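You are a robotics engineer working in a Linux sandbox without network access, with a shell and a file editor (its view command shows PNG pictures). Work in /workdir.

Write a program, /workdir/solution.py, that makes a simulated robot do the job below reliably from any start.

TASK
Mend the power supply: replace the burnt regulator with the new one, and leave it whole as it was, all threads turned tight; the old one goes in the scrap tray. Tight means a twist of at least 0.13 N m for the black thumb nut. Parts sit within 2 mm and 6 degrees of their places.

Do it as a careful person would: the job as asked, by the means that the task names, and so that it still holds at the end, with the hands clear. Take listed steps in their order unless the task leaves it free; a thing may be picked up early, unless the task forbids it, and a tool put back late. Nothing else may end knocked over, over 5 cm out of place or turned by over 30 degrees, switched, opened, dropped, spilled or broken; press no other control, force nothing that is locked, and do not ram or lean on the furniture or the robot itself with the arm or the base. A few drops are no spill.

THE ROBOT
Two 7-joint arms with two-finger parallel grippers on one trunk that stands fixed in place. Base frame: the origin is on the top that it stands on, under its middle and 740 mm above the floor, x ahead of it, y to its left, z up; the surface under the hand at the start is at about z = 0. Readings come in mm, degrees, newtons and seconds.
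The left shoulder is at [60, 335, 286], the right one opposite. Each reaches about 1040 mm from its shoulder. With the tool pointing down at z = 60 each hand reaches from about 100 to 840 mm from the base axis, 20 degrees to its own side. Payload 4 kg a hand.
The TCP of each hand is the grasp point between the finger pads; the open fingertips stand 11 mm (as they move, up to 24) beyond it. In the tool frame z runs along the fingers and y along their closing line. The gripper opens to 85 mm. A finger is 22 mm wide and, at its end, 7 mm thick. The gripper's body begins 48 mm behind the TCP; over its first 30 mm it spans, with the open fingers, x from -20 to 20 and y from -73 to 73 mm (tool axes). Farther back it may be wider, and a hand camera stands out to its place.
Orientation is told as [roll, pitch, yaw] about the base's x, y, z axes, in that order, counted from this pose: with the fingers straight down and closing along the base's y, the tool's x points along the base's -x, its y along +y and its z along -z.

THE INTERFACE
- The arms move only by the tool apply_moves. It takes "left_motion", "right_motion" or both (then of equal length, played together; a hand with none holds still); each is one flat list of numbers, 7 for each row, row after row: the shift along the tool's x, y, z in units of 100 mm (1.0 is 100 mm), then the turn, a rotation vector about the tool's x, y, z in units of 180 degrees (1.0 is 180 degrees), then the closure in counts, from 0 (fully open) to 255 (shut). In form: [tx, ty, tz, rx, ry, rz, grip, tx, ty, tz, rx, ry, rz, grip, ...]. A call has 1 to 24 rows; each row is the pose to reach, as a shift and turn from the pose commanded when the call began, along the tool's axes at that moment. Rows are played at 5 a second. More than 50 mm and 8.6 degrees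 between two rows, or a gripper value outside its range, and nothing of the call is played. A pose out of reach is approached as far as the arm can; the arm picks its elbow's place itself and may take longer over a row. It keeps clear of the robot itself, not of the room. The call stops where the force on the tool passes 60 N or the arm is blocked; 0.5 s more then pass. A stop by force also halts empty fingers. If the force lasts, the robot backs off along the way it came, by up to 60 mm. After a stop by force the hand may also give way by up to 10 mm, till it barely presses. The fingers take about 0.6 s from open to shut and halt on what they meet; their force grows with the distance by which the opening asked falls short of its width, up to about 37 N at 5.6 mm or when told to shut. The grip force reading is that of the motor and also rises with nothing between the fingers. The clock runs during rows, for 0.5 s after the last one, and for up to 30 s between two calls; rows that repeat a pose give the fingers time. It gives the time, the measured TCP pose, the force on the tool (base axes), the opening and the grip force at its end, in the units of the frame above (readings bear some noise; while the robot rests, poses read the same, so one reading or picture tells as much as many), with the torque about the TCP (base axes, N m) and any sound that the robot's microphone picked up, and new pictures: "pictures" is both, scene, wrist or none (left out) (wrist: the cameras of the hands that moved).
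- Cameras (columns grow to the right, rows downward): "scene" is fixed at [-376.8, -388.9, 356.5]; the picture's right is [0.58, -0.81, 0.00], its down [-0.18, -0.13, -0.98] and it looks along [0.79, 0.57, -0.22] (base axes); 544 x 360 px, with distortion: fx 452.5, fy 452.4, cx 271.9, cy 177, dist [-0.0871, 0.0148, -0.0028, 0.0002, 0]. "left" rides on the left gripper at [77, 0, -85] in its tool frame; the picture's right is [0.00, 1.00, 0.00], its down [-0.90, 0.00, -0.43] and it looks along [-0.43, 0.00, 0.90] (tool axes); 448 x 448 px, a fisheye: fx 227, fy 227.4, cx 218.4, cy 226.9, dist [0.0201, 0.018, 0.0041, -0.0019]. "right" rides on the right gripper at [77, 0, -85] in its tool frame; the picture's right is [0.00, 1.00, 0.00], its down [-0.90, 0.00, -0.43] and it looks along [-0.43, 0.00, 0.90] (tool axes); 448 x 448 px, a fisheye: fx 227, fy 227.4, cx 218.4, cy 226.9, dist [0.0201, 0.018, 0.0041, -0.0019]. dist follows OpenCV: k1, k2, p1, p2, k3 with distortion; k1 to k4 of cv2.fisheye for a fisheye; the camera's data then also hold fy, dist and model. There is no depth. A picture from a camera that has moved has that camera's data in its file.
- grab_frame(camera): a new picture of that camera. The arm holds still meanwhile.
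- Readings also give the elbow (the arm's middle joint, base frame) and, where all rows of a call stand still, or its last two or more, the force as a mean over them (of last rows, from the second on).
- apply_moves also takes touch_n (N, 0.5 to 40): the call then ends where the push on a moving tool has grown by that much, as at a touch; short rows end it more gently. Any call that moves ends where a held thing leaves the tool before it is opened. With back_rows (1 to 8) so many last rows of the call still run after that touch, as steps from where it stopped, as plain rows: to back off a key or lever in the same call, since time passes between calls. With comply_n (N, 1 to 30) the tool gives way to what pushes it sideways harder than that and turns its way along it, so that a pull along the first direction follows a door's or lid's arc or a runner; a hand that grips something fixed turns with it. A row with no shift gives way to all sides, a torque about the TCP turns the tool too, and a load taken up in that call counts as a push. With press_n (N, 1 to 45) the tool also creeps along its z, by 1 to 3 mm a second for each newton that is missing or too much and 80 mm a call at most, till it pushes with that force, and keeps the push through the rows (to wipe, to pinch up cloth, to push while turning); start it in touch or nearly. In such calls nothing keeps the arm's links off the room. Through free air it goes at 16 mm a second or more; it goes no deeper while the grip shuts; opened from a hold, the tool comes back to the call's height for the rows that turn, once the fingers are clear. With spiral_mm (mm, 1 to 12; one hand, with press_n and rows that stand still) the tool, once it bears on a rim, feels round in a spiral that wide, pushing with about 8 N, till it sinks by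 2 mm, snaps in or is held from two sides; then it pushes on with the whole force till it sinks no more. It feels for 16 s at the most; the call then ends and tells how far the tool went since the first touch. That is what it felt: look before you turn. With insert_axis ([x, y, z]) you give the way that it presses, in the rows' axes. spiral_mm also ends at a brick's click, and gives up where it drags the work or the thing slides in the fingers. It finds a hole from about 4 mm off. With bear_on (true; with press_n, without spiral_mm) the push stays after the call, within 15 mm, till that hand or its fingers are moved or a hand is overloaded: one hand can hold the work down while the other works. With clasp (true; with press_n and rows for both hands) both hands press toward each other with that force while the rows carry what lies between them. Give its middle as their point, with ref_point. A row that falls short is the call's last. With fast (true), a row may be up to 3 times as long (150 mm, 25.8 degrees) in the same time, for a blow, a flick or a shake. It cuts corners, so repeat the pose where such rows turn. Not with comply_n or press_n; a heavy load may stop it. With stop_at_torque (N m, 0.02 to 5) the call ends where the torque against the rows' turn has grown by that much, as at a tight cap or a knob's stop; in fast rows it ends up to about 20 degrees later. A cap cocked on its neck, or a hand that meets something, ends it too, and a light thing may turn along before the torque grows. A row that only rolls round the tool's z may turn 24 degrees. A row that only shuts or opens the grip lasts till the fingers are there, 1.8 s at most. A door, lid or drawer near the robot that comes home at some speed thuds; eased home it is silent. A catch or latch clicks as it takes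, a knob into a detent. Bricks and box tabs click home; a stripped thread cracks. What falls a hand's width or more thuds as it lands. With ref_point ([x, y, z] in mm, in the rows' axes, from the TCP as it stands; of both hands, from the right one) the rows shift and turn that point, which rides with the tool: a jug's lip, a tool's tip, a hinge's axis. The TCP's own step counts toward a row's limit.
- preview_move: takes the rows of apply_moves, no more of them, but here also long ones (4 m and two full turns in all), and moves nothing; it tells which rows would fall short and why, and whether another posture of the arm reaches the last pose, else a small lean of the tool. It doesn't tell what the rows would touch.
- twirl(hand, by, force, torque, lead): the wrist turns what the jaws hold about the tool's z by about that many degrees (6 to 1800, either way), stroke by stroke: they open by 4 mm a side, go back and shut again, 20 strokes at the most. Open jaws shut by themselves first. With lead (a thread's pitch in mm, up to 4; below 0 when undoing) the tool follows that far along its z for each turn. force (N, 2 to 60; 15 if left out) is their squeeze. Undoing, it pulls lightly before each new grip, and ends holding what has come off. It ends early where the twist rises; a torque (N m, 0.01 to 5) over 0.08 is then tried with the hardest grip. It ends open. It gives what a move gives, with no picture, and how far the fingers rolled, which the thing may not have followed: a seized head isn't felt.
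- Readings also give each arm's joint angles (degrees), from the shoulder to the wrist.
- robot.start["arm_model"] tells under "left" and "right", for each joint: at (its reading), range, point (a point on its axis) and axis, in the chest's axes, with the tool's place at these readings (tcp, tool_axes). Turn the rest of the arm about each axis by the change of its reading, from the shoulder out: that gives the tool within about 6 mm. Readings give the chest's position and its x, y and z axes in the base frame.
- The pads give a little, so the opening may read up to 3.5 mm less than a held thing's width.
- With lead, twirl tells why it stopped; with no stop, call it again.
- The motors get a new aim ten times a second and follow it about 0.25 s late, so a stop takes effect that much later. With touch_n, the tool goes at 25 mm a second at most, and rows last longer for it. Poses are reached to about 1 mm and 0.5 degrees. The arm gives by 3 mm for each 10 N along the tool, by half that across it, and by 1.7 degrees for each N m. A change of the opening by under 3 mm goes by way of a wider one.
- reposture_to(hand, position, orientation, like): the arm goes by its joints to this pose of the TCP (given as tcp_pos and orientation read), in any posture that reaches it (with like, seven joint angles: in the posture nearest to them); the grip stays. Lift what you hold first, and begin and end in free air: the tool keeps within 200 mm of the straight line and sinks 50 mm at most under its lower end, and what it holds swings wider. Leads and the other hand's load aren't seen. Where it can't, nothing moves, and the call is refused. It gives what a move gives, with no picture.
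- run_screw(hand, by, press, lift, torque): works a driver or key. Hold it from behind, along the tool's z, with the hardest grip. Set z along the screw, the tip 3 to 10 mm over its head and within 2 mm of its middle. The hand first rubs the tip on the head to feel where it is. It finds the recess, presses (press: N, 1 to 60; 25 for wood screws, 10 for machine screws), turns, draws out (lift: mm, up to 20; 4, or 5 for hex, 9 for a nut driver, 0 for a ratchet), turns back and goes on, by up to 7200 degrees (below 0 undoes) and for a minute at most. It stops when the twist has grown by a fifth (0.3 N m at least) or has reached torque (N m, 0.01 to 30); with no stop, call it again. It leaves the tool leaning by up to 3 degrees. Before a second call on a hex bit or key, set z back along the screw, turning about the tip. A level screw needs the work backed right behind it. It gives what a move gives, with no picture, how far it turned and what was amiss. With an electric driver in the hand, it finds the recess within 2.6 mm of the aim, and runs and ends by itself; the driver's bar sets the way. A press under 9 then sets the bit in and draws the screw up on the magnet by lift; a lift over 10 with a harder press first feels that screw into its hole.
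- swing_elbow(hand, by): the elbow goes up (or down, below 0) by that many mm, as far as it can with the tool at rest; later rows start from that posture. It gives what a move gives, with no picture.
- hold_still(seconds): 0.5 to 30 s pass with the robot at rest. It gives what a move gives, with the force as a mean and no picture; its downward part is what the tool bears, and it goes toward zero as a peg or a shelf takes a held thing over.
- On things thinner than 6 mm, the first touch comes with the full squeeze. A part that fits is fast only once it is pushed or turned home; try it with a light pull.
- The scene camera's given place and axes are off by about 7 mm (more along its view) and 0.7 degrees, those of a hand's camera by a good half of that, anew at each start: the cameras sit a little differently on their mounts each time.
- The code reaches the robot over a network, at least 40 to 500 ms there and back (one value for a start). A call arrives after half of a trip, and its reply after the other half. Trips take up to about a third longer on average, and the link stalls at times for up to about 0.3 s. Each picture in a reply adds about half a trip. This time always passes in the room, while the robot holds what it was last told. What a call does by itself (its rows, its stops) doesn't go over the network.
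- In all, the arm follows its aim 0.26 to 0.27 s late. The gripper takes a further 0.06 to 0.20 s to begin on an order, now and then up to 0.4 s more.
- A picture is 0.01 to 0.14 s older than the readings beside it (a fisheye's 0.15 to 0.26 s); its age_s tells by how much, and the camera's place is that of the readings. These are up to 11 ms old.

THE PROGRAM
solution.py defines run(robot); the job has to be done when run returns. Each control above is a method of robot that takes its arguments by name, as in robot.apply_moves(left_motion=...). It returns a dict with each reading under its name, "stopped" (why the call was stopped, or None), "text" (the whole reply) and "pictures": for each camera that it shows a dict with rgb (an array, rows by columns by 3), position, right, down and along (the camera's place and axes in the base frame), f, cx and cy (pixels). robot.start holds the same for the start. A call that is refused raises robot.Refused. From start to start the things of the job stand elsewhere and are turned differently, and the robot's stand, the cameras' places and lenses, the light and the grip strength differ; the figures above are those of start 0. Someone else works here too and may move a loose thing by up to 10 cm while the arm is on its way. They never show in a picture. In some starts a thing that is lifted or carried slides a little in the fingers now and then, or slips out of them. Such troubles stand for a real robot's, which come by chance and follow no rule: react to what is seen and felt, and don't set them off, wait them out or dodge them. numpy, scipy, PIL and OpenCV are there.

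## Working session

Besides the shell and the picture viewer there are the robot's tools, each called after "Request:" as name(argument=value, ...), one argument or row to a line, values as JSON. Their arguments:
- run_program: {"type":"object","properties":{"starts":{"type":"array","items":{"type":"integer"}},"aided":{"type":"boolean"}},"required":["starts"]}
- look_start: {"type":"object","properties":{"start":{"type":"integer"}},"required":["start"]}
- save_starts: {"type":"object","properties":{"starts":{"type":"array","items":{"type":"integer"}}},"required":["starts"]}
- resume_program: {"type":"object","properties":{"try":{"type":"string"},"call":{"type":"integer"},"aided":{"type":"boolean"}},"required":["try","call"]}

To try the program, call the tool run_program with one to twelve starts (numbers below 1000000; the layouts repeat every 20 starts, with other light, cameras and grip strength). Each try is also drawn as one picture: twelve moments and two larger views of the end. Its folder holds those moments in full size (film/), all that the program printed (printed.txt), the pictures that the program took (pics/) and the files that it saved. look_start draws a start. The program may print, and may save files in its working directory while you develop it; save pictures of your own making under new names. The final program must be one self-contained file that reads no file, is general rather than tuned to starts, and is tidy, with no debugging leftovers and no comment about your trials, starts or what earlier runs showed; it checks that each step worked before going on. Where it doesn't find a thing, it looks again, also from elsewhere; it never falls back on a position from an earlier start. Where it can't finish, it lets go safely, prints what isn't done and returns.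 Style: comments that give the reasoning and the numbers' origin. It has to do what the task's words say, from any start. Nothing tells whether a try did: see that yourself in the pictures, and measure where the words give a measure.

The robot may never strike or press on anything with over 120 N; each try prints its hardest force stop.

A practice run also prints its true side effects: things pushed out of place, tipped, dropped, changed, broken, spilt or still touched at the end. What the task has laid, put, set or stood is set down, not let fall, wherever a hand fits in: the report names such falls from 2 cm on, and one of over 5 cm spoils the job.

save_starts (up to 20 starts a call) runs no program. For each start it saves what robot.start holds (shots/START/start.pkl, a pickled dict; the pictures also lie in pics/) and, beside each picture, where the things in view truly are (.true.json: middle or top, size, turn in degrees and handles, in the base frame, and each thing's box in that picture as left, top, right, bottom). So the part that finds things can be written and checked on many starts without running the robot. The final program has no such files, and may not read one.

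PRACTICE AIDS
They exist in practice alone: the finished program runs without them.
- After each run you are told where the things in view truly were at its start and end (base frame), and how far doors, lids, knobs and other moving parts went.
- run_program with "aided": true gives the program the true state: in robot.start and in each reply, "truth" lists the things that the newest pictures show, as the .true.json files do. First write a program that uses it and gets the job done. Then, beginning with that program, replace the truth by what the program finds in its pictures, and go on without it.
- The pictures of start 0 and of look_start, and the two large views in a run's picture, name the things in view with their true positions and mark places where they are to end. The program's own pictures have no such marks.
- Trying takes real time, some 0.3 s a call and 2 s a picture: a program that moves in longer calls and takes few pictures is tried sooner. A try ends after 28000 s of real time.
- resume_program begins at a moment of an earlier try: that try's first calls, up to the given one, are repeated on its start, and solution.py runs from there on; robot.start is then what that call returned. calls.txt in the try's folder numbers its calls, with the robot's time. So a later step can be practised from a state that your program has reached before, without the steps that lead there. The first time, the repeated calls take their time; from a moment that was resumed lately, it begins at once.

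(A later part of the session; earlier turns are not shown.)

```bash
cd /workdir/dev; cat p4_job.py
```

```text
# --------------------------------------------------------------------------
# The job
# --------------------------------------------------------------------------

PITCH = 0.8  # of the studs' thread: a nut rises 5 mm in its six and a bit turns
THREAD = 5.0
COLUMNS = [(0, 0), (60, 335), (60, -335)]  # where the robot's mast and arms stand
TIGHT = 0.22  # N m, with a good margin over the 0.13 that is asked and the sensor's noise of 0.02


class Job:
    def __init__(self, robot):
        self.robot = robot
        self.arms = [Arm(robot, "right"), Arm(robot, "left")]
        self.arm = None
        self.nuts = [Nut("first nut", 52), Nut("second nut", -52)]
        self.stack = [Sink(), Fan(), Cover()]
        self.burnt, self.new, self.tray = Regulator(burnt=True), Regulator(burnt=False), Tray()
        self.parts = [self.burnt, self.new, *self.stack, *self.nuts]
        for part in self.parts:
            part.seated = part is not self.new
        self.case = Case(self.parts)
        self.bench = Bench()
        self.failed = []  # tool poses at which a grip or a setting down went wrong

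    def steps(self):
        yield "look over the bench", self.survey, ()
        for part in self.nuts + self.stack[::-1]:
            yield f"take off the {part.name}", self.take_off, (part,)
        yield "put the burnt regulator in the scrap tray", self.scrap, ()
        for part in [self.new] + self.stack:
            yield f"fit the {part.name}", self.install, (part,)
        for nut in self.nuts:
            yield f"screw the {nut.name} tight", self.fasten, (nut,)

    def attempt(self, step, arguments):
        """Every step starts from what is known at the time, so after an upset it is simply called again."""
        for _ in range(15):
            try:
                self.recover()
                return step(*arguments)
            except Upset as upset:
                print(f"Trying again: {upset}.")
        raise Failed("the step went wrong fifteen times")

    @contextmanager
    def trying(self, tool):
        """If the moves toward a tool pose end in an upset, it is noted, and another one is chosen next."""
        self.failed.append(tool)
        yield
        self.failed.pop()

    def untried(self, tool, within):
        return all(np.abs(untwist(inv(tool) @ other)).max() > within for other in self.failed)

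    # ---- seeing ----

    def things(self):
        """What stands on the bench, as far as is known. Seated and held parts have no pose of their own."""
        return [thing for thing in (self.case, self.tray, *self.parts) if thing.pose is not None and not thing.lost]

    def view(self, arm, picture):
        hiders = {thing: (thing.shape, thing.pose) for thing in self.things()}
        hiders[arm] = (hand_shape(arm.gap), arm.tool)
        if arm.part:
            hiders[arm.part] = (arm.part.shape, arm.tool @ arm.held)
        view = View(picture, arm.mount, hiders, arm.mat)
        arm.mat = view.mat
        # Lower down, the hand's own shadow darkens the mat too much; a fallen part is no lasting obstacle.
        if arm.tool[2, 3] > CARRY:
            self.bench.update(view, add_only=any(part.lost for part in self.parts))
        return view

    def look(self):
        return self.view(self.arm, self.arm.picture())

    def track(self, view, thing):
        """Refit a thing near its last pose, and tell whether it is there."""
        if thing.pose is None:
            return False
        found = best_fit(view, thing, thing.pose, FLAT if view.mount.any() else ROUGH)
        unmoved = apart(found.pose, thing.pose) < 2  # a fit that confirms the last one needs less proof
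        T = thing.recognise(view, found.pose) if found.score > thing.sure - 0.15 * unmoved else None
        if T is not None:
            thing.pose = upright(T, thing.pose[2, 3])
        return T is not None

    def spot(self, view, thing):
        """Find an upright thing in the picture, where it was or else anywhere; tell whether it was found."""
        if self.track(view, thing):
            return True
        spread = FLAT if view.mount.any() else ROUGH
        taken = heights(other for other in self.things() if other is not thing)
        for guess in search(view, thing):
            starts = [fit([view], thing, guess @ pose(yaw=yaw), spread, reaches=(8, 4)).pose for yaw in (0, 90)]
            found = max((best_fit(view, thing, start, spread) for start in starts), key=lambda found: found.score)
            T = thing.recognise(view, found.pose) if found.score > thing.sure else None
            if T is not None and on_mat(view, thing, T) and not taken[cell_of(T[:3, 3])]:
                thing.pose = upright(T)
                return True
        return False

    def sits(self, views, part, least=Thing.sure):
        """Whether a part is in its seat, within the millimetre of play that it has there; if so, note it.
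        The case is fitted with the part in it, because a part can hide most of the case."""
        part.seated = True
        self.case.rebuild()
        case = fit(views, self.case, self.case.pose, reaches=(4, 2.5)).pose
        found = fit(views, part, case @ pose(part.seat), (0.5, 0.5, 0, 0, 0, 0.5), reaches=(2.5, 2))
        part.seated = found.score > least and apart(found.pose, case @ pose(part.seat)) < 1.8
        if part.seated:
            self.case.pose, part.pose, part.lost = case, None, False
        self.case.rebuild()
        return part.seated

    def find(self, thing):
        """Look for a thing from above its last place, then over the whole bench, with either arm."""
        for arm in self.free_arms():
            self.use(arm)
            if not arm.part:
                arm.opening = 85
            stands = [arm.watching(arm.facing((*thing.pose[:2, 3], z), turn))
                      for z, turn in ((220, -70), (270, 70)) if thing.pose is not None]
            stands += [tool_pose((x, y * arm.sign, 330), 90 * arm.sign)
                       for x, y in ((290, 80), (240, -150), (400, 300))]
            for stand in stands:
                if arm.reaches(stand):
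                    arm.travel(stand)
                    if self.spot(self.look(), thing):
                        return
        if isinstance(thing, Part) and thing.pose is not None:
            thing.lost = True
            raise Upset(f"the {thing.name} no longer stands upright")
        raise Failed(f"the {thing.name} is nowhere to be seen")

    def circle(self, T, low=185):
        """Views of a place from all round, two low and two high. Near the robot the hand has to give way."""
        arm = self.arm
        for turn, z in ((-120, low), (-40, 270), (40, 270), (120, low)):
            ways = ((0, 1, z), (0, 0.8, z), (0, 0.6, low + 15), (0.3, 1, z))
            stands = (arm.facing((*T[:2, 3] + inward * (MIDDLE - T[:2, 3]), z), share * turn)
                      for inward, share, z in ways)
            stand = next(filter(arm.reaches, stands), None)
            if stand is not None:
                arm.travel(stand)
                yield self.look()

    def locate(self, part):
        """Find how a fallen part lies. Only pictures from all round and close by can be trusted with that."""
        places = [part.pose] + [pose((x, y, 0)) for x, y in ((300, 0), (380, 280), (380, -280), (150, 0))]
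        for _ in range(8):
            place = places.pop(0)
            if self.arm.strain(place[:2, 3]) > 60:
                self.use(min(self.arms, key=lambda arm: arm.strain(place[:2, 3])))
            self.arm.opening = 85
            if not self.arm.calibrated:
                self.calibrate(self.case)
            views = list(self.circle(place, low=150 + max(part.size[2], 35)))  # it may lie high on the case
            found = Hunt(views, part, self.things(), self.bench).result() if len(views) > 1 else None
            score = found.score if found else 0.0
            # It may have fallen into its seat, but the empty socket also looks somewhat like a regulator.
            if len(views) > 1 and not isinstance(part, Nut) and self.sits(views, part, least=max(score - 0.1, 0.75)):
                return
            if score > 0.55:
                if apart(found.pose, place) < 70:
                    return self.note(views, part, found.pose)
                places.insert(0, found.pose)
            if not places:
                break
        raise Failed(f"the {part.name} is nowhere to be seen")

    def note(self, views, part, T):
        """Take note of a fallen part's pose. It stays lost unless it is upright on the mat, or where it is to end."""
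        clearest = max(views, key=lambda view: len(view.visible_edges(part, T)))
        known = part.recognise(clearest, T) if tilt_of(T) < 20 else T
        part.pose = T if known is None else known
        if part is self.burnt and self.tray.contains(part):
            part.pose, part.lost = pose((*part.middle()[:2], self.tray.floor)), False
        elif tilt_of(T) < 1 and T[2, 3] < 1:
            part.lost = False

    def sight(self, thing):
        """Check from here that a thing is where the step was planned for, and return the picture."""
        planned, view = thing.pose, self.look()
        if not self.spot(view, thing):
            self.find(thing)
        elif apart(planned, thing.pose) < 20 and abs(wrap(yaw_of(planned) - yaw_of(thing.pose))) < 15:
            return view
        raise Upset(f"the {thing.name} was not where it was last seen")

    def measure(self, view, spread=None):
        """Refit the held part, which may have slid in the fingers or been pushed up between them."""
        arm, part = self.arm, self.arm.part
        found = best_fit(view, part, arm.tool @ arm.held, spread or part.play_in_hand, drops=(0, 4, -4))
        if found.score > 0.5 and arm.grip.plain:
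            arm.held = inv(arm.tool) @ found.pose

    def calibrate(self, thing):
        """Find the camera's true place on the hand: only then do views from all round agree on a thing."""
        arm, views, poses = self.arm, [], []
        for view in self.circle(thing.pose):
            if self.spot(view, thing):
                views.append(view)
                poses.append((thing.pose, arm.tool))
        if len(views) < 3:
            self.find(thing)
            raise Upset(f"the {thing.name} was not seen from all round")
        # A first guess: the camera's sideways error shifts each view's result along the hand's axes.
        system = np.vstack([np.hstack([np.eye(2), -tool[:2, :2]]) for _, tool in poses])
        x, y, *error = np.linalg.lstsq(system, np.concatenate([T[:2, 3] for T, _ in poses]), rcond=None)[0]
        arm.mount[:3] += views[-1].given[:3, :3].T @ arm.tool[:3, :3] @ np.r_[error, 0]
        found = fit(views, thing, pose((x, y, 0), yaw_of(thing.pose)), reaches=(6, 4, 2.5, 2), calibrate=True)
        if min(fit([view], thing, found.pose, (0.3, 0.3, 0, 0, 0, 0.2), (2,)).score for view in views) < thing.sure:
            arm.mount[:] = 0
            raise Upset("the views do not agree")
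        thing.pose, arm.calibrated = found.pose, True
        return views

    # ---- choosing arms, grips and spots ----

    def free_arms(self):
        """The arms that may work next, the working one first."""
        return [self.arm] + [arm for arm in self.arms if arm is not self.arm and not self.arm.part]

    def use(self, arm):
        if arm is not self.arm:
            next(other for other in self.arms if other is not arm).park()
            self.arm = arm
            arm.straighten()

    def handiest(self, routes):
        """Of several (grip, tool poses in turn), the one in reach with the easiest wrist and the most room."""
        room = self.bench.room(self.things())

        def cost(route):
            grip, tools = route
            turns = np.abs([self.arm.posture(T)[6] for T in tools])
            cramped = sum(np.maximum(15 - room(apply(T, hand_points(grip))), 0).mean() for T in tools)
            cramped += sum(self.arm.strain(apply(T, WRIST)) for T in tools) / 40
            return (0.1 * turns + np.maximum(turns - 100, 0)).sum() + 40 * cramped + 180 - tilt_of(tools[0])

        return next((route for route in sorted(routes, key=cost)[:6] if self.arm.reaches(*route[1])), None)

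    def free_spot(self, goal):
        """A pose on the bench for the held part: near the case, with room for it and the hand. If it
        is to go on to a goal out of this arm's reach, where the other arm reaches, and turned its way."""
        arm, part = self.arm, self.arm.part
        rest = arm.grip.rest
        hands = [rest @ inv(arm.held)]
        if tilt_of(rest) > 0:  # to be righted, it will be gripped again, leaning toward the side that its top faces
            tip = pose((0, 0, tip_reach(arm.grip.width)))
            yaw = yaw_of(hands[0]) + 180 * (hands[0][:2, 0] @ rest[:2, 2] < -0.1)
            hands.append(pose((hands[0] @ tip)[:3, 3], yaw) @ pitched(LEANS[0]) @ tool_pose((0, 0, 0), 0) @ inv(tip))
        for wanted in (hands, hands[:1]):
            spots = self.spots(wanted, goal)
            for _, yaw, *place in spots[::min(len(spots) // 20, 19) + 1][:40]:
                tool = pose(place, yaw) @ hands[0]
                if self.untried(tool, 45) and arm.reaches(tool):
                    return pose(place, yaw) @ rest
        raise Failed(f"there is no room on the bench for the {part.name}")

    def spots(self, hands, goal):
        """(cost, yaw, x, y, z) of all the ways to shift the held part and these hands onto the bench, best first."""
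        arm, room, spots = self.arm, self.bench.room(self.things()), []
        points = np.vstack([apply(arm.grip.rest, arm.part.body()),
                            *(apply(hand, hand_points(arm.grip)) for hand in hands)])
        for yaw in range(0, 360, 30):
            at = cells_at(0)[::4, ::4].reshape(-1, 3)
            at = at[room(at) > 0]
            tools = [pose(yaw=yaw) @ hand for hand in hands]
            easy = arm.at_ease(tools[0], at) & np.any([each.at_ease(tools[-1], at) for each in self.arms], 0)
            turn = np.abs(arm.posture(tools[0], at)[:, 6])
            if not leans(tools[0]):
                easy &= (turn < 125) & (sum(each.strain(at) for each in ([arm] if goal is None else self.arms)) == 0)
            at, turn = at[easy], turn[easy]
            clear = room(at[:, None] + apply(pose(yaw=yaw), points)).min(1)
            cost = np.linalg.norm(at - self.case.pose[:3, 3], axis=1) + 5 * np.maximum(45 - clear, 0) + 0.3 * turn
            cost += 2 * sum(np.maximum(200 - np.linalg.norm(at[:, :2] - xy, axis=1), 0) for xy in COLUMNS)
            cost += 0 if goal is None else abs(wrap(yaw_of(goal) - yaw))
            spots += [(cost[i], yaw, *at[i]) for i in np.flatnonzero(clear >= 12)]
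        return sorted(spots)

    # ---- picking up and setting down ----

    def pose_of(self, part):
        return self.case.seat_of(part) if part.seated else part.pose

    def choose_grip(self, part, goals):
        """Take the arm and the grip that reach both the part and a goal, or failing that the part. Grips
< truncated lines 292-317 >
...        for routes in filter(None, choices(height)):
                for arm in self.free_arms():
                    if any(max(arm.strain(apply(tool, WRIST)) for tool in tools) < 90 for _, tools in routes):
                        self.use(arm)
                        route = self.handiest(routes)
                        if route:
                            return route[0]
        if self.failed:
            self.failed.clear()
            raise Upset(f"every grip on the {part.name} has been tried")
        raise Failed(f"the {part.name} is out of reach")

    def reach_round(self, part, grip):
        """Bring the open fingers round a part, checking on the way down that it is still there.
        One that lies askew has just been seen from all round, which a single picture cannot better."""
        arm, thing = self.arm, self.case if part.seated else part
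        arm.grip, arm.opening = grip, min(grip.width + PLAY, 85)

        def goal():
            return self.pose_of(part) @ grip.pose

        def over():
            """12 mm over the part's top, from where the fingers slide down along its faces."""
            sunk = apply(self.pose_of(part), part.body())[:, 2].max() - apply(goal(), hand_points(grip))[:, 2].min()
            return pose((sunk + 12) * way_out(goal())) @ goal()

        with self.trying(goal()):
            arm.travel(over())
        if not part.lost:
            self.sight(thing)
        before = goal()
        with self.trying(before):
            arm.descend(over())
        if not part.lost and not (self.track(self.look(), thing) and np.abs(untwist(inv(before) @ goal())).max() < 6):
            raise Upset(f"the {thing.name} has moved")
        with self.trying(goal()):
            arm.align(over(), tolerance=min(1.5, (arm.opening - grip.width) / 10))
            arm.descend(goal())

    def take_hold(self, part, held):
        self.arm.part, self.arm.held = part, held
        part.pose, part.seated, part.lost = None, False, False
        self.case.rebuild()

    def pick(self, part, goals=()):
        grip = self.choose_grip(part, goals)
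        arm = self.arm
        if not arm.calibrated:
            self.calibrate(self.case if part.seated or part.lost else part)
        self.reach_round(part, grip)
        goal = self.pose_of(part) @ grip.pose
        with self.trying(goal):
            arm.align(goal, tolerance=0.6 if part.seated or isinstance(part, Nut) else 1.2)
            arm.close(gently=True)
        miss = untwist(inv(goal) @ arm.tool)
        self.take_hold(part, inv(grip.pose @ twist(miss * [1, 0, 1, 0, 1, 0])))  # the pads centre and square it

    def bring(self, part, goals):
        """Carry a part to above the handiest of its goal poses, and return that one. What one arm
        or one grip cannot do alone goes by way of a spot on the bench."""
        if self.arm.part is not part:
            self.pick(part, goals)
        arm = self.arm
        arm.rise()
        route = arm.grip.plain and self.handiest([(arm.grip, [goal @ inv(arm.held)]) for goal in goals])
        if not route:
            self.set_aside(goals[0] if arm.grip.plain else None)
            raise Upset(f"the {part.name} needs another grip")
        arm.travel(arm.watching(route[1][0]))
        return route[1][0] @ arm.held

    def release(self, T):
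        """Let go of the held part, which stands at T, and draw the hand straight up."""
        arm = self.arm
        part, arm.part = arm.part, None
        part.pose = T
        arm.open()
        arm.rise()

    def set_down(self, goal):
        arm, part = self.arm, self.arm.part
        with self.trying(goal @ inv(arm.held)):
            arm.descend(raised(goal, 12 if arm.grip.plain else 20) @ inv(arm.held))
            if not arm.feel(raised(goal, -10) @ inv(arm.held)):
                raise Upset(f"nothing bears the {part.name}")
        if not arm.grip.plain:
            part.lost = True
            self.release(arm.tool @ arm.held)
            raise Upset(f"the {part.name} needs another look")
        self.release(upright(arm.tool @ arm.held, goal[2, 3]))
        self.sight(part)

    def set_aside(self, goal=None):
        arm = self.arm
        arm.rise()
        spot = self.free_spot(goal)
        for _ in range(3):  # the picture from above the spot may show that it is no longer free
            with self.trying(spot @ inv(arm.held)):
                arm.travel(spot @ inv(arm.held))
            self.measure(self.look())
            if self.bench.room(self.things())(apply(spot, arm.part.body())).min() >= 9:
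                return self.set_down(spot)
            spot = self.free_spot(goal)
        raise Upset("the spots on the bench were taken")

    # ---- the nuts ----

    def longest_stroke(self, nut):
        """Half of the longest turn that the wrist can make over a nut's stud."""
        place = (self.case.seat_of(nut) @ nut.plain_grips()[0].pose)[:3, 3]
        for arm in self.free_arms():
            self.use(arm)
            for half in (130, 100, 70, 45):
                if arm.reaches(arm.facing(place, -half), arm.facing(place, half)):
                    return half
        raise Failed(f"the wrist cannot turn the {nut.name}")

    def nut_grip(self, nut, turn, risen):
        """The tool's pose, in the frame of a nut's seat, when the nut has risen so far on its stud."""
        seat = self.case.seat_of(nut)
        return inv(seat) @ self.arm.facing((seat @ pose((0, 0, risen)) @ nut.plain_grips()[0].pose)[:3, 3], turn)

    def on_thread(self):
        """Pull at the gripped nut until it holds the hand back, or has come up by more than its play.
        The arm gives 3 mm for 10 N and the pads give too, so the commanded rise alone proves nothing."""
        arm, level = self.arm, self.arm.tool[2, 3]
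        for _ in range(6):
            if arm.pull(2) > 2.5:
                break
            if arm.tool[2, 3] > level + 4.5:
                return False
        return True

    def caught(self, nut):
        """Whether the held nut has caught its thread; if so, it is left there."""
        arm = self.arm
        if apart(arm.tool @ arm.held, self.case.seat_of(nut)) < 8 and self.on_thread():
            nut.seated, nut.risen, arm.part = True, THREAD - PITCH / 2, None
            self.case.rebuild()
            arm.open()
        return nut.seated

    def unscrew(self, nut):
        half = self.longest_stroke(nut)
        arm = self.arm
        if not arm.calibrated:
            self.calibrate(self.case)
        lead = PITCH * 2 * half / 360
        self.reach_round(nut, Grip(self.nut_grip(nut, -half, nut.risen), nut.holds[0].width))
        for _ in range(int(2 * THREAD / lead)):
            arm.align(self.case.seat_of(nut) @ self.nut_grip(nut, -half, nut.risen), tolerance=1.0)
            arm.close()
            if not arm.roll(2 * half, rise=lead):
                arm.open()
                raise Upset("the hand was stopped")
            nut.risen = min(nut.risen + lead, THREAD)
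            level = arm.aim[2, 3]
            if not self.on_thread():
                return self.take_hold(nut, inv(nut.plain_grips()[0].pose))
            arm.open()
            arm.roll(-2 * half, rise=level - arm.aim[2, 3])
        raise Failed(f"the {nut.name} does not come off")

    def start_thread(self, nut):
        """Set a nut on its stud and turn it until the thread holds it; only then may the fingers open."""
        if self.arm.part is not nut or not self.arm.grip.plain:
            self.bring(nut, [self.case.seat_of(nut) @ pose(yaw=yaw) for yaw in range(0, 360, 45)])
        arm, half = self.arm, self.longest_stroke(nut)
        turned = upright(self.case.seat_of(nut) @ self.nut_grip(nut, half, 0) @ arm.held)
        self.aim_over_seat(nut, yaw_of(turned) - yaw_of(self.case.pose))
        if not arm.feel(raised(arm.aim, -nut.lead - 6)):
            raise Upset("the nut did not meet its stud")
        if nut.tries:
            arm.press(feel_round=True)
        nut.tries += 1
        arm.roll(-2 * half, press_n=5, stop_at_torque=TIGHT)
        if not self.caught(nut):
            if nut.tries % 3 == 0:  # it may be upside down, or sit crooked in the fingers
                self.set_aside()
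                nut.lost = True
            raise Upset("the thread did not catch")
        return half

    def fasten(self, nut):
        if nut.seated:
            half = self.longest_stroke(nut)
            self.reach_round(nut, Grip(self.nut_grip(nut, half, nut.risen), nut.holds[0].width))
        else:
            half = self.start_thread(nut)
        arm, lead = self.arm, PITCH * 2 * half / 360
        for _ in range(int(2 * THREAD / lead)):
            self.regrip(nut, half)
            seated = not arm.roll(-2 * half, rise=-min(lead, nut.risen), stop_at_torque=0.1)
            nut.risen = max(nut.risen - lead, 0)
            arm.open()
            if seated:
                # The last twist goes slowly, so that the late stop does not overstrain the thread.
                self.regrip(nut, 30)
                tight = not arm.roll(-70, step=3, stop_at_torque=TIGHT)
                arm.roll(-20, step=3)  # the reading chatters; this is safe, as the pads slip at 0.3 N m
                arm.open()
                if tight:
                    return self.check_nut(nut)
        raise Failed(f"the {nut.name} does not get tight")

    def regrip(self, nut, turn):
        arm = self.arm
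        goal = self.case.seat_of(nut) @ self.nut_grip(nut, turn, nut.risen)
        arm.roll(turn - arm.turn_at(arm.aim), rise=goal[2, 3] - arm.aim[2, 3])
        arm.align(goal, tolerance=1.0)
        arm.close()

    def check_nut(self, nut):
        """A nut that binds before it is down on the cover is cross-threaded."""
        self.arm.rise()
        view = self.sight(self.case)
        del view.hiders[self.case]
        seat = self.case.seat_of(nut)
        found = max((fit([view], nut, raised(seat, dz), (0.3, 0.3, 5, 0, 0, 0)) for dz in (0, 2, 4)),
                    key=lambda found: found.score)
        if found.pose[2, 3] - seat[2, 3] > 2.5:
            raise Failed(f"the {nut.name} binds before it is down")

    # ---- the steps ----

    def survey(self):
        def seen_at_start(thing):
            return any(self.spot(self.view(arm, self.robot.start["pictures"][arm.side]), thing) for arm in self.arms)

        def effort(arm):
            """Most of the work is at the case, so that counts most."""
            return sum((3 if thing is self.case else 1) * arm.strain(thing.pose[:2, 3]) for thing in self.things())

        if self.arm is None:
            if seen_at_start(self.case):
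                seen_at_start(self.new)
                seen_at_start(self.tray)
            self.use(min(self.arms, key=effort))
        if self.case.pose is None:
            self.find(self.case)
        self.use(min(self.arms, key=effort))
        views = self.calibrate(self.case)
        if not self.case.find_front(views):
            raise Upset("the front of the power supply was not made out")
        for thing in (self.new, self.tray):
            if not any(self.spot(view, thing) for view in views):
                self.find(thing)

    def recover(self):
        """Find what has fallen, and if it lies askew, take it to a free spot and turn it toward upright."""
        if self.arm:
            self.arm.straighten()
        for part in self.parts:
            if part.lost:
                self.locate(part)
            if part.lost:
                self.pick(part)
                if not (isinstance(part, Nut) and self.caught(part)):
                    self.set_aside()

    def take_off(self, part):
        if part.seated and isinstance(part, Nut):
            self.unscrew(part)
        elif part.seated:
            self.pick(part)
        if self.arm.part:
            self.set_aside()

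    def scrap(self):
        part, tray = self.burnt, self.tray
        if not tray.contains(part):
            goal = self.bring(part, [tray.pose @ pose((0, 0, tray.floor), yaw) for yaw in range(0, 360, 45)])
            self.measure(self.sight(tray))
            self.set_down(pose((*tray.pose[:2, 3], tray.floor), yaw_of(goal)))

    def aim_over_seat(self, part, yaw=0.0):
        """Bring the held part to just above its guides, measuring it and the case in the same pictures."""
        arm = self.arm

        def over_seat(clearance):
            return self.case.seat_of(part) @ pose((0, 0, part.lead + clearance), yaw) @ inv(arm.held)

        arm.travel(arm.watching(over_seat(0)))
        self.measure(self.sight(self.case))
        arm.align(arm.above(over_seat(0)), tolerance=1.5)
        arm.descend(over_seat(9))
        view = self.look()
        if not part.stand_off:
            self.track(view, self.case)
        self.measure(view)
        arm.align(over_seat(3))

    def install(self, part):
        if part.seated:
            return
        self.bring(part, [self.case.seat_of(part)])
        arm = self.arm
        self.aim_over_seat(part)
        arm.feel(raised(arm.aim, -part.lead - 7))
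        for pushes in range(4):  # a plain push, then a spiral for each of the cover's two sets of guides
            self.measure(self.look(), SLID)
            # Its height is seen to 1 mm, at worst 3, and the lowest guides hold it up by 4. So the
            # longer it cannot be sunk, the more it gets the benefit of the doubt.
            if (arm.tool @ arm.held)[2, 3] < part.seat[2] + 2 + pushes:
                break
            if pushes == 3:
                raise Upset(f"the {part.name} does not go home")
            arm.press(feel_round=pushes > 0)
        part.lost = True  # until it has been seen to sit
        self.release(arm.tool @ arm.held)
        if not self.sits([self.look()], part):
            raise Upset(f"the {part.name} does not sit right")

    def let_go(self):
        """Leave the bench safe: set down what is held, and lift the hand clear."""
        arm = self.arm
        if arm.part:
            try:
                self.set_aside()
            except (Upset, Failed, self.robot.Refused):
                if arm.part:
                    arm.feel(raised(arm.aim, -(arm.tool @ arm.held)[2, 3] - 5), step=4)
                    self.release(arm.tool @ arm.held)
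        if arm.opening == 0:
            arm.open()
        arm.rise(280)


def run(robot):
    job = Job(robot)
    to_do = list(job.steps())
    try:
        while to_do:
            job.attempt(*to_do[0][1:])
            del to_do[0]
        print("Done: the new regulator is in, the supply is closed, and the burnt one is in the scrap tray.")
    except (Failed, robot.Refused) as trouble:
        print(f"Stopped: {trouble}. Not done: {'; '.join(name for name, *_ in to_do)}.")
    try:
        job.let_go()
    except (Upset, Failed, robot.Refused) as trouble:
        print(f"The hand is not clear: {trouble}.")
```

```bash
cd /workdir/dev; cat lg.sh; ./lg.sh 030_start169 560 790 | cut -c1-200 | head -150
```

```text
#!/bin/bash
# lg.sh run from to
awk -v a=${2:-0} -v b=${3:-99999} '{n=substr($1,2)+0; if(n>=a&&n<=b)print}' /workdir/runs/$1/log.txt | sed -E 's/stopped in row/row/; s/\((right|left) hand\): //; s/the force on the tool changed.*/touch/; s/the torque grew.*/torque/; s/ \(1 is at the shoulder\)//; s/; another posture.*/ AP/; s/hand would fall short: row [0-9, ]*//' | cut -c1-200
[561 845]  hold fan left 182.1 80.1 24.9 89.9 179.9 turn -26 held [ 0.1  0.  24.9] gap 49.9 F [0.5, 0.1, -0.2]
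[569 854]  track power supply True 0.73 301.6 -51.7 0.0 11.2 0.0 TRUE [302.  -52.1] z0.0 y10.0 t0
[569 854]  measure fan 0.97 held [-1.2  0.4 27.5] 303.3 -52.8 132.2 11.5 0.1 TRUE [303. -53.] z135.0 y11.0 t0
[573 858]  track power supply True 0.49 301.8 -51.9 0.0 11.1 0.0 TRUE [302.  -52.1] z0.0 y10.0 t0
[573 858]  measure fan 0.98 held [-1.3 -0.2 27.7] 300.7 -52.3 98.3 11.1 0.0 TRUE [300. -52.] z101.0 y11.0 t0
[580 865]  measure fan 0.98 held [-1.3 -0.2 28. ] 301.9 -52.3 79.6 11.6 0.1 TRUE [301. -52.] z83.0 y11.0 t0
[584 868]  sits fan True 300.6 -52.1 0.0 11.2 0.0 0.79 [-0.2 -0.   0.   0.   0.   0.2] TRUE [301. -52.] z83.0 y11.0 t0
[584 868] STEP 10 fit the cover real 1178
[585 868]  grip cover left w12 plain True rest 0 tool 360.0 -209.2 81.8 90.5 180.0 z-of-x 0.00 z-of-y 0.00
[589 873]  track cover True 0.68 360.7 -209.0 0.0 0.4 0.0 TRUE [ 361. -209.] z0.0 y0.0 t0
[592 877]  track cover False 0.45 360.7 -209.0 0.0 0.4 0.0 TRUE [ 361. -209.] z0.0 y0.0 t0
[592 877] PRINT Trying again: the cover has moved.
[592 877] STEP 10 fit the cover real 1189
[593 877]  grip cover left w12 plain True rest 0 tool 360.7 -209.0 81.8 90.4 180.0 z-of-x 0.00 z-of-y 0.00
[598 881]  track cover True 0.63 360.6 -208.9 0.0 0.4 0.0 TRUE [ 361. -209.] z0.0 y0.0 t0
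[601 884]  track cover True 0.52 360.4 -208.8 0.0 0.3 0.0 TRUE [ 361. -209.] z0.0 y0.0 t0
[605 889]  hold cover left 361.3 -208.1 81.6 90.3 179.9 turn -29 held [ 0.7 -0.  81.6] gap 12.0 F [-0.2, -0.6, 0.3]
[613 898]  track power supply True 0.73 300.7 -51.3 0.0 11.1 0.0 TRUE [302.  -52.1] z0.0 y10.0 t0
[613 898]  measure cover 0.85 held [-0.6  0.9 90. ] 285.7 17.2 126.6 11.6 0.4 TRUE [287.  16.] z129.0 y11.0 t0
[618 904]  measure cover 0.83 held [-0.5  0.6 89.8] 298.4 -52.4 68.4 11.1 0.4 TRUE [299. -53.] z71.0 y11.0 t0
[622 910]   move {'touch_n': 4} [301.7, -51.1, 135.3] [-0.1, 0.3, 100.5] F [-0.5, 0.0, -0.5] T [-0.01, 0.13, -0.01] gap 12.0 row 10 touch
[624 911]  measure cover 0.84 held [-0.5  0.6 90. ] 301.3 -51.2 45.3 11.1 0.1 TRUE [302. -52.] z48.0 y10.0 t0
[628 914]  sits cover False 300.7 -51.3 0.0 11.1 0.0 0.49 [ 0.4 -0.7  0.   0.   0.  -0.3] TRUE [302. -52.] z48.0 y10.0 t0
[628 914] PRINT Trying again: the cover does not sit right.
[648 933]  hunt cover 4 0.46 n204 [-35.7  -4.5  58.2] t109 TRUE [302.0, -52.0, 84.0] t0 y10.0
[648 933]  sits cover False 300.7 -51.3 0.0 11.1 0.0 0.73 [ 0.5 -1.   0.   0.   0.  -0.2] TRUE [302. -52.] z48.0 y10.0 t0
[669 972]  hunt cover 4 0.38 n276 [-51.6  -1.6  59.8] t99 TRUE [302.0, -52.0, 84.0] t0 y10.0
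[669 972]  sits cover True 301.8 -51.6 0.0 10.9 0.0 0.76 [0.  0.  0.  0.  0.  0.1] TRUE [302. -52.] z48.0 y10.0 t0
[669 972] STEP 10 fit the cover real 1334
[669 972] STEP 11 screw the first nut tight real 1334
[670 972]  grip first nut left w22 plain True rest 0 tool 275.5 92.0 26.5 165.3 180.0 z-of-x 0.00 z-of-y 0.00
[674 996]  track first nut True 0.88 276.2 92.2 0.0 -89.6 0.0 TRUE [277.  92.] z0.0 y105.0 t0
[677 1002]  track first nut True 0.62 276.0 91.8 0.0 -89.7 0.0 TRUE [277.  92.] z0.0 y105.0 t0
[681 1006]  hold first nut left 276.4 91.9 27.0 165.5 179.8 turn 34 held [-0.3  0.  27. ] gap 21.6 F [0.5, 0.0, -0.5]
[686 1012]  stroke 130
[690 1018]  track power supply True 0.51 303.2 -52.9 0.0 11.3 0.0 TRUE [302.  -52.1] z0.0 y10.0 t0
[690 1018]  measure first nut 0.57 held [-0.3  0.  27.7] 352.6 -42.4 134.6 2.7 0.4 TRUE [353. -42.] z136.0 y-163.0 t1
[694 1021]  track power supply True 0.55 301.6 -53.2 0.0 11.1 0.0 TRUE [302.  -52.1] z0.0 y10.0 t0
[694 1021]  measure first nut 0.54 held [-0.3  0.  28.8] 354.4 -41.7 118.4 3.2 0.1 TRUE [354. -41.] z121.0 y-162.0 t0
[698 1026]   move {'touch_n': 4} [352.9, -43.1, 134.5] [-0.1, -0.1, -101.9] F [-0.6, -0.4, -0.3] T [-0.03, -0.07, 0.02] gap 21.6 row 5 touch
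[699 1033]   move {'press_n': 5, 'stop_at_torque': 0.22} [353.0, -42.8, 133.8] [0.1, 0.1, -1.8] F [-0.2, 0.5, 3.9] T [0.0, -0.01, 0.0] gap 21.6 
[700 1034]   pull -0.8 [353.1, -42.8, 133.8] [-1.3, 2.0, 0.3]
[701 1035]   pull 5.0 [353.1, -42.7, 133.8] [0.2, -0.4, -5.5]
[707 1048]   move {'stop_at_torque': 0.1} [352.6, -43.0, 133.6] [0.0, 0.1, -2.6] F [-3.3, 2.8, 0.3] T [0.05, 0.03, 0.05] gap 21.9 
[713 1062]   move {'stop_at_torque': 0.1} [353.7, -42.6, 133.0] [-0.1, -0.3, -2.2] F [-0.8, 4.7, -0.3] T [0.0, -0.07, -0.02] gap 22.0 
[718 1073]   move {'stop_at_torque': 0.1} [352.9, -42.4, 131.4] [-0.1, -0.3, -2.2] F [-0.8, -0.7, -0.3] T [0.07, -0.06, -0.03] gap 21.5 
[722 1083]   move {'stop_at_torque': 0.1} [352.6, -42.3, 130.9] [-0.1, 0.1, -2.6] F [-4.1, 3.6, 0.2] T [0.03, 0.15, 0.05] gap 22.3 
[727 1094]   move {'stop_at_torque': 0.1} [352.8, -42.5, 131.1] [0.2, -0.2, -2.5] F [1.1, 1.3, -0.4] T [0.02, -0.1, -0.02] gap 21.5 
[731 1105]   move {'stop_at_torque': 0.1} [353.5, -42.4, 130.3] [0.0, -0.5, -2.2] F [3.1, 0.8, 1.0] T [0.02, -0.12, 0.01] gap 21.9 
[737 1117]   move {'stop_at_torque': 0.1} [353.8, -42.1, 130.3] [-0.1, -0.5, -2.5] F [-1.0, 2.9, 0.4] T [0.03, -0.04, -0.02] gap 21.7 
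[741 1126]   move {'stop_at_torque': 0.1} [352.9, -42.5, 129.9] [-0.2, 0.4, 166.0] F [-0.7, -0.8, -0.8] T [-0.14, 0.11, -0.02] gap 22.1 row 6 torque
[745 1132]   move {'stop_at_torque': 0.22} [352.6, -42.3, 129.6] [-0.4, 0.5, 144.0] F [0.6, 1.8, 0.8] T [0.11, 0.0, -0.08] gap 21.6 row 6 torque
[750 1136]  track power supply False 0.45 301.6 -53.2 0.0 11.1 0.0 TRUE [301.9 -52.1] z0.0 y11.0 t0
[750 1136]  spot power supply False 301.6 -53.2 0.0 11.1 0.0 TRUE [301.9 -52.1] z0.0 y11.0 t0
[755 1141]  track power supply True 0.62 301.5 -51.9 0.0 11.1 0.0 TRUE [301.9 -52.1] z0.0 y11.0 t0
[755 1141] PRINT Trying again: the power supply was not where it was last seen.
[755 1141] STEP 11 screw the first nut tight real 1562
[756 1141]  stroke 130
[761 1150]  track power supply False 0.43 301.5 -51.9 0.0 11.1 0.0 TRUE [301.9 -52.1] z0.0 y11.0 t0
[761 1150]  spot power supply False 301.5 -51.9 0.0 11.1 0.0 TRUE [301.9 -52.1] z0.0 y11.0 t0
[767 1159]  track power supply True 0.61 301.9 -52.3 0.0 11.3 0.0 TRUE [301.9 -52.1] z0.0 y11.0 t0
[767 1159] PRINT Trying again: the power supply was not where it was last seen.
[767 1159] STEP 11 screw the first nut tight real 1581
[768 1159]  stroke 130
[773 1167]  track power supply False 0.46 301.9 -52.3 0.0 11.3 0.0 TRUE [301.9 -52.1] z0.0 y11.0 t0
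[773 1167]  spot power supply False 301.9 -52.3 0.0 11.3 0.0 TRUE [301.9 -52.1] z0.0 y11.0 t0
[779 1176]  track power supply True 0.58 301.7 -52.2 0.0 11.2 0.0 TRUE [301.9 -52.1] z0.0 y11.0 t0
[779 1176] PRINT Trying again: the power supply was not where it was last seen.
[779 1176] STEP 11 screw the first nut tight real 1599
[780 1176]  stroke 130
[785 1185]  track power supply False 0.46 301.7 -52.2 0.0 11.2 0.0 TRUE [301.9 -52.1] z0.0 y11.0 t0
[785 1185]  spot power supply False 301.7 -52.2 0.0 11.2 0.0 TRUE [301.9 -52.1] z0.0 y11.0 t0
```

```bash
cd /workdir/dev; cat p2_things.py | sed -n 1,330p
```

```text
# --------------------------------------------------------------------------
# The things of the job. Sizes were measured by fitting edges to close pictures from several
# sides. A thing's origin is under its middle; all parts sit in the case with its x along theirs.
# --------------------------------------------------------------------------


RING = np.array([pose(yaw=yaw)[:2, 0] for yaw in range(0, 360, 10)])


class Thing:
    """size: half length, half width, height. patch: a prism of one tint by which it is picked out,
    as (tint, half length, half width, lower z, upper z). It looks alike when turned by symmetry."""

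    symmetry = 180
    sure = 0.62  # true fits score 0.7 and more, chance ones seldom over 0.55
    lost = False  # it has fallen or lies askew; pose is where it was last known to be

    def __init__(self):
        self.pose = None
        self.shape = Shape()
        self.outline(self.shape)

    def recognise(self, view, T):
        """The pose of a fitted look-alike if it is this thing, turned as near as may be to its last."""
        turn = 0 if self.pose is None else wrap(yaw_of(self.pose) - yaw_of(T))
        return T @ pose(yaw=self.symmetry * round(turn / self.symmetry))


PLAY = 14  # the fingers open this much wider than a part

# Two faces that the fingers can close on: the turn of their line from the part's y, their distance,
# their half length and z range, and whether the part can stand on edge with that line level.
Hold = namedtuple("Hold", "yaw width half low high stands", defaults=[True])

# The tool's pose in a part's frame and the width between the fingers. A plain grip suits the case.
# rest is how the part can be set down with it: upright, on edge, or still upside down.
Grip = namedtuple("Grip", "pose width plain rest", defaults=[True, np.eye(4)])

# The hand can lean so far with its camera down and up before it touches the bench: a quarter turn.
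LEANS = (-30, 60)


def hand_points(grip):
    """The hand's underside (tool frame), with the fingers anywhere between open and on the part."""
    near, far, tip = grip.width / 2 + 1.5, min(grip.width + PLAY, 85) / 2 + 8, tip_reach(grip.width)
    slabs = [(-11, 11, near, far, tip), (-11, 11, near, far, tip - 15), (-14, 14, far, far + 22, -15),
             (-20, 20, 0, 73, -48), (60, 100, 0, 25, -70)]  # fingers, their links, the body, the camera
    if not grip.plain:
        slabs += [(-48, 48, 0, 48, z) for z in range(-110, -340, -45)]  # the wrist
    return np.array([(x, side * y, z) for x0, x1, y0, y1, z in slabs
                     for x in np.linspace(x0, x1, 5) for y in np.linspace(y0, y1, 3) for side in (-1, 1)])


def way_out(tool):
    """The shift that takes the fingers a millimetre up along the faces between them."""
    up = UP - tool[2, 1] * tool[:3, 1]
    return up / up[2]


class Part(Thing):
    """seat: its place in the case. lead: how far above the seat it meets its guides. tips: the
    height of the fingertips in a plain grip. badge: the radius and tint of a ring that only its top shows."""

    play_in_hand = (6, 0.5, 6, 0, 0, 0.3)  # the pads hold its y, and one picture tells a small tilt poorly
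    seated = False
    stand_off = 0  # held, it hides what lies below it from the camera unless the hand stands so far back
    tint, badge = "solid", None

    def body(self):
        """Points all through the box that it fills."""
        return np.mgrid[-1:1:9j, -1:1:5j, 0:1:3j].reshape(3, -1).T * self.size

    def middle(self):
        return apply(self.pose, (0, 0, self.size[2] / 2))

    def turns(self):
        return range(0, 360, 180 if self.symmetry >= 90 else 15)

    def plain_grips(self):
        """Only the first hold, from straight above, leaves the hand room in the case."""
        yaw, width = self.holds[0][:2]
        return [Grip(tool_pose((0, 0, self.tips + tip_reach(width)), yaw + turn), width) for turn in self.turns()]

    def other_grips(self, quarters):
        """Grips that get it away from a neighbour or right it. It can be set down with them so many
        quarter turns from upright. For each side that the hand can come from, the firmest are first."""
        def suits(grip):
            """The hand is clear of the part, and lets it come within 5 mm of the bench."""
            points = apply(grip.pose, hand_points(grip))
            return not self.shape.holds(points) and apply(grip.rest, points)[:, 2].min() > -5

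        for hold, turn, lean in product(self.holds, self.turns(), (0, 30, *LEANS)):
            middle = pose((0, 0, (hold.low + hold.high) / 2), hold.yaw + turn)
            rest = middle @ pitched(-90 * quarters) @ inv(middle)
            rest = raised(rest, -apply(rest, self.body())[:, 2].min())
            way = pitched(90 * quarters + lean)
            # A big face is taken 12 mm within the side or corner that is nearest to the hand.
            aim = np.clip(2 * way[:3, 2], -1, 1) * np.maximum([hold.half - 12, 0, (hold.high - hold.low) / 2 - 12], 0)
            tools = [middle @ pose(aim) @ way @ tool_pose((aside, 0, tip_reach(hold.width) - depth), 0)
                     for depth in (8, 5, 2, -1, -4) for aside in (0, -7, 7)]
            if hold.stands or quarters % 2 == 0:
                yield filter(suits, [Grip(tool, hold.width, False, rest) for tool in tools])

    def right_way(self, views, T):
        """T, or T turned over if the badge says so: the outline alone fits either way up."""
        if not self.badge:
            return T
        radius, tint = self.badge
        votes = 0
        for view in views:
            eye = apply(inv(T), view.camera()[:3, 3])
            up = eye[2] / np.linalg.norm(eye)
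            ring = apply(T, np.c_[radius * RING, np.full(len(RING), self.size[2] * (up > 0))])
            votes += up * (view.sees(ring) * (view.has_tint(ring, tint) - 0.5)).sum()
        return T if votes >= 0 else self.turned_over(T)

    def turned_over(self, T):
        return T @ pose((0, 0, self.size[2])) @ pitched(180)

    def look_alikes(self, T):
        return [T]


class Nut(Part):
    size, patch, symmetry = (11.5, 11.5, 12), ("solid", 10, 10, 4, 11), 1
    lead, tips, holds, tint = 7, 2.5, [Hold(0, 22, 0, 4, 12)], "dark"
    play_in_hand = SLID  # it is too small for its size to tell its distance
    risen, tries = 0.0, 0  # how far it is up its stud, and how often it has been set on it

    def __init__(self, name, x):
        super().__init__()
        self.name, self.seat = name, (x, 0, 103)

    def outline(self, shape):
        shape.circle(0, 0, 11.3, 11, TOP, skyline=True)
        shape.circle(0, 0, 3.8, 11, BOTTOM, skyline=True)
        shape.flank(11, 3.8, 12)
        shape.flank(6, 0, 3.8)  # the collar that it stands on
        shape.circle(0, 0, 12, 2.2, shade=-1)
        shape.circle(0, 0, 0, 2.2, (DOWN, DOWN), shade=1)
        shape.block(7.5, 7.5, 1, 11)

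    def look_alikes(self, T):
        """It is spun so that its y is level. Turned over, only its rim is a little lower."""
        T = T @ pose(yaw=np.degrees(np.arctan2(T[2, 1], T[2, 0])))
        return [T, self.turned_over(T)]


class Cover(Part):
    name, size, patch = "cover", (66, 38, 72), ("dark", 66, 38, 3, 54)
    seat, lead, tips, tint = (0, 0, 48), 12, 57.5, "dark"
    holds = [Hold(90, 12, 22, 57, 72), Hold(0, 76, 66, 0, 55)]  # its handle, its long walls
    play_in_hand = (0.5, 6, 6, 5, 0, 0.3)  # it can swing, which moves its foot far
    stand_off = 70

    def outline(self, shape):
        shape.rectangle(65.9, 37.9, 55, TOP, step=4)
        shape.rectangle(65.9, 37.9, 0, BOTTOM, step=4)
        shape.rectangle(64.2, 36.2, 0, (DOWN, DOWN), shade=1, step=6)  # the inner edge of its rim
        shape.uprights(65.9, 37.9, 0, 55, step=6)
        shape.rectangle(6.1, 23.7, 69, TOP, shade=-1, skyline=True, margin=4)  # the handle
        for side in (-1, 1):
            for x in side * np.array([12, 18, 24, 30]):  # the air slots
                shape.line((x + 1.46, -20, 55), (x + 1.46, 20, 55), shade=-1, step=9)
                shape.line((x - 1.46, 20, 55), (x - 1.46, -20, 55), shade=-1, step=9)
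        shape.block(65, 37, 0.5, 54.5)
        shape.block(5, 22, 55, 70)

    def right_way(self, views, T):
        """On its side, it is the handle sticking out that tells its top from its open foot."""
        def handle_seen(T):
            points = apply(T, [(x, y, 67) for x in (-3, 0, 3) for y in (-15, 0, 15)])
            return np.mean([view.has_tint(points, "dark") for view in views])

        other = T @ pose((0, 0, 55)) @ pitched(180)
        return other if handle_seen(other) > handle_seen(T) + 0.25 else T


class Fan(Part):
    name, size, patch, symmetry = "fan", (25, 25, 15), ("solid", 25, 25, 1, 14), 90
    seat, lead, tips, badge = (0, 0, 83), 7, 3, (6.5, "green")
    holds = [Hold(0, 50, 25, 0, 15), Hold(90, 50, 25, 0, 15)]

    def outline(self, shape):
        shape.rectangle(24.9, 24.9, 15, TOP, margin=5)
        shape.rectangle(24.9, 24.9, 0, BOTTOM, margin=5)
        shape.uprights(24.2, 24.2, 0, 15)
        for z, face, shade in ((15, UP, 1), (0, DOWN, -1)):
            shape.circle(0, 0, z, 9.6, (face, face), shade)  # the hub
            for x, y in ((-20, -20), (-20, 20), (20, -20), (20, 20)):
                shape.circle(x, y, z, 1.8, (face, face), -shade)
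        shape.block(24, 24, 0.5, 14.5)


class Sink(Part):
    name, size, patch = "heat sink", (39, 25, 28), ("solid", 39, 25, 0, 5)
    seat, lead, tips = (0, 0, 62), 13, 3
    holds = [Hold(0, 50, 25, 0, 20, stands=False), Hold(90, 50, 25, 8, 20), Hold(90, 78, 25, 0, 5)]

    def outline(self, shape):
        for side in (-1, 1):
            shape.line((39 * side, -25, 5.3), (39 * side, 25, 5.3), (UP, (side, 0, 0)), margin=4, step=2)
            shape.circle(32 * side, 0, 5.3, 2.7, SIDE, shade=-1)
            shape.circle(32 * side, 0, 0, 2.7, (DOWN, DOWN), shade=1)
            shape.line((-22, 25 * side, 20), (22, 25 * side, 20), (UP, (0, side, 0)), skyline=True, step=4)
            for end in (-1, 1):
                shape.line((27 * end, 25 * side, 5.3), (36 * end, 25 * side, 5.3), (UP, (0, side, 0)), margin=0)
        shape.rectangle(39, 25, 0, BOTTOM, skyline=True, step=4)
        shape.uprights(25, 25, 6, 20)
        for x in range(-24, 25, 4):  # the fins' tops
            shape.line((x + 1, -12, 20.3), (x + 1, 12, 20.3), shade=1, margin=0, step=24)
            shape.line((x - 1, 12, 20.3), (x - 1, -12, 20.3), shade=1, margin=0, step=24)
        shape.block(38.5, 24.5, 0.5, 4.5)
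        shape.block(24.5, 24.5, 4, 20)


class Regulator(Part):
    size, patch = (20, 18, 14), ("pale", 20, 18, 14, 14)
    seat, lead, tips, badge = (0, 0, 48), 6, 6.8, (15, "pale")  # the tips clear the socket's 5.6 mm rim
    holds = [Hold(0, 36, 20, 0, 14), Hold(90, 40, 18, 0, 14)]

    def __init__(self, burnt):
        super().__init__()
        self.name, self.burnt = "burnt regulator" if burnt else "new regulator", burnt

    def outline(self, shape):
        shape.rectangle(19.9, 17.9, 13.7, TOP, skyline=True, margin=3, step=2)
        shape.rectangle(19.9, 17.9, 12, SIDE, shade=1, margin=3, step=2)  # where the lid meets the black body
        shape.rectangle(20, 17.5, 0, BOTTOM, margin=4, step=4)
        shape.uprights(19.6, 17.4, 0, 12)
        shape.block(19.5, 17, 0.5, 13.5)

    def recognise(self, view, T):
        """The burnt one has a brown stain. The new one's bold line of print lies on its +y side."""
        x, y = np.meshgrid(np.arange(-13.0, 14), np.arange(-13.0, 14))
        rgb = view.colours(view.project(apply(T, np.dstack([x, y, 0 * x + 14])))) + 6
        brown = np.log(rgb[..., 0] / rgb[..., 2])
        if (np.percentile(brown, 90) - np.percentile(brown, 10) > 0.3) != self.burnt:
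            return None
        if self.burnt:
            return super().recognise(view, T)
        grey = rgb.mean(2)
        ink = 1 - grey / ndimage.grey_closing(grey, size=(11, 11))
        return T if ink[np.abs(y - 5) < 4].mean() > ink[np.abs(y + 5) < 4].mean() else T @ pose(yaw=180)


class Tray(Thing):
    name, size, patch = "scrap tray", (60, 50, 26), ("red", 59, 49, 3, 25)
    floor = 4
    sure = 0.4  # its rim is faint, but its tint is unmistakable

    def outline(self, shape):
        shape.rectangle(59.6, 49.2, 25, TOP, margin=12, step=4)
        shape.block(58, 48, 0, self.floor - 0.5)
        for side in (-1, 1):
            shape.block(1, 48, 0, 23, x=57 * side)
            shape.block(58, 1, 0, 23, y=47 * side)

    def contains(self, part):
        return part.pose is not None and np.all(np.abs(apply(inv(self.pose), part.middle())) < (50, 40, 26))


class Case(Thing):
    """The case with the parts that are seated in it; their poses follow its own."""

    name, size = "power supply", (86, 68, 120)

    def __init__(self, parts):
        self.parts, self.pose = parts, None
        self.rebuild()

    def rebuild(self):
        self.shape = shape = Shape()
        shape.block(84, 54, 0, 46.5)
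        shape.block(35, 6, 15, 32, x=37, y=-62)  # the knob and the terminals
        shape.block(22, 20, 46, 52)  # the socket
        shape.rectangle(85.9, 55.9, 45.3, TOP, skyline=True, margin=10, step=5)
        for side in (-1, 1):
            rail = (62.6 * side, -33 * side, 61), (62.6 * side, 33 * side, 61)
            shape.line(*rail, (UP, (side, 0, 0)), shade=-1, skyline=True)
            shape.line((56 * side, 33.8 * side, 48.7), (-56 * side, 33.8 * side, 48.7), shade=-1, step=4)  # the board
            shape.circle(52 * side, 0, 110, 1.7, TOP, shade=1, skyline=True)  # a stud's tip
            shape.block(1.5, 1.5, 48, 108, x=52 * side)
            shape.block(1.5, 1.5, 48, 73, x=32 * side)  # a post for the heat sink
            shape.block(1.2, 35, 46, 59, x=61.3 * side)
            for y in (-22, 22):  # the capacitors' bright tops
                shape.circle(49.5 * side, y, 67.2, 5, shade=1)
                shape.block(4.5, 4.5, 48, 66, x=49.5 * side, y=y)
        inside = [part for part in self.parts if part.seated]
        for part in inside:
            shape.join(part.shape, part.seat)
        closed = any(isinstance(part, Cover) for part in inside)
        self.patch = ("dark", 66, 38, 51, 102) if closed else ("solid", 86, 56, 3, 45)

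    def seat_of(self, part):
        return self.pose @ pose(part.seat)

    def find_front(self, views):
        """Turn the pose so that the knob and the two terminals stick out at -y, as they do, and tell
        whether that was plain to see. It settles which way round the new regulator goes."""
        def controls_seen(T):
            hits = 0
            for view, (x, tint) in product(views, ((14, "dark"), (48, "red"), (66, "dark"))):
                if apply(inv(T), view.camera()[:3, 3])[1] < 0:  # from behind, the case hides them
                    points = apply(T, [(x + dx, y, 24) for dx in (-2, 0, 2) for y in (-60, -62, -64)])
                    hits += (view.has_tint(points, tint) & view.sees(points, but=self)).sum()
            return hits

        back, self.pose = sorted((self.pose, self.pose @ pose(yaw=180)), key=controls_seen)
        return controls_seen(self.pose) > controls_seen(back) + 5


# --------------------------------------------------------------------------
# The bench: finding things on it, and room for the hand and for parts
# --------------------------------------------------------------------------

CELL = 3.0
CORNER = np.array([-120.0, -640.0])  # the mapped part of the bench spans what the arms can work on
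CELLS = np.stack(np.meshgrid(np.arange(CORNER[0], 640, CELL), np.arange(CORNER[1], 640, CELL), indexing="ij"), -1)


def cells_at(z):
    return np.dstack([CELLS, np.full(CELLS.shape[:2], float(z))])


def cell_of(points):
    """The index of the cell under each point."""
    return tuple(np.clip(np.round((points[..., i] - CORNER[i]) / CELL).astype(int), 0, CELLS.shape[i] - 1)
```

```bash
cd /workdir; ls runs/030_start169 | head -20; ls runs/030_start169/pics | tail -70 | tr '\n' ' '; grep -n "" runs/030_start169/calls.txt | sed -n '748,770p' | cut -c1-150
```

```text
calls.txt
elbow.txt
film
film.png
log.txt
looks.pkl
pics
printed.txt
solution.py
state_0_0.pkl
state_121_2.pkl
state_213_3.pkl
state_236_4.pkl
state_24_1.pkl
state_262_5.pkl
state_285_6.pkl
state_323_6.pkl
state_348_7.pkl
state_356_7.pkl
state_362_7.pkl
723_left.json 723_left.png 728_left.json 728_left.png 732_left.json 732_left.png 745_left.json 745_left.png 749_left.json 749_left.png 807_left.json 807_left.png 812_left.json 812_left.png 818_left.json 818_left.png 824_left.json 824_left.png 830_left.json 830_left.png 837_left.json 837_left.png 843_left.json 843_left.png 849_left.json 849_left.png 855_left.json 855_left.png 861_left.json 861_left.png 867_left.json 867_left.png 873_left.json 873_left.png 880_left.json 880_left.png 886_left.json 886_left.png 892_left.json 892_left.png 898_left.json 898_left.png 904_left.json 904_left.png 910_left.json 910_left.png 916_left.json 916_left.png 922_left.json 922_left.png 929_left.json 929_left.png 935_left.json 935_left.png 941_left.json 941_left.png 947_left.json 947_left.png 953_left.json 953_left.png 959_left.json 959_left.png 965_left.json 965_left.png 971_left.json 971_left.png 978_left.json 978_left.png 984_left.json 984_left.png 748:748 1135.7 s apply_moves
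749:749 1136.5 s apply_moves
750:750 1136.5 s grab_frame
751:751 1137.0 s preview_move
752:752 1137.0 s preview_move
753:753 1140.4 s apply_moves
754:754 1141.2 s apply_moves
755:755 1141.2 s grab_frame
756:756 1141.4 s preview_move
757:757 1141.5 s preview_move
758:758 1147.5 s apply_moves
759:759 1149.2 s apply_moves
760:760 1150.0 s apply_moves
761:761 1150.1 s grab_frame
762:762 1150.5 s preview_move
763:763 1150.6 s preview_move
764:764 1156.1 s apply_moves
765:765 1157.9 s apply_moves
766:766 1158.7 s apply_moves
767:767 1158.7 s grab_frame
768:768 1158.9 s preview_move
769:769 1159.0 s preview_move
770:770 1164.7 s apply_moves
```

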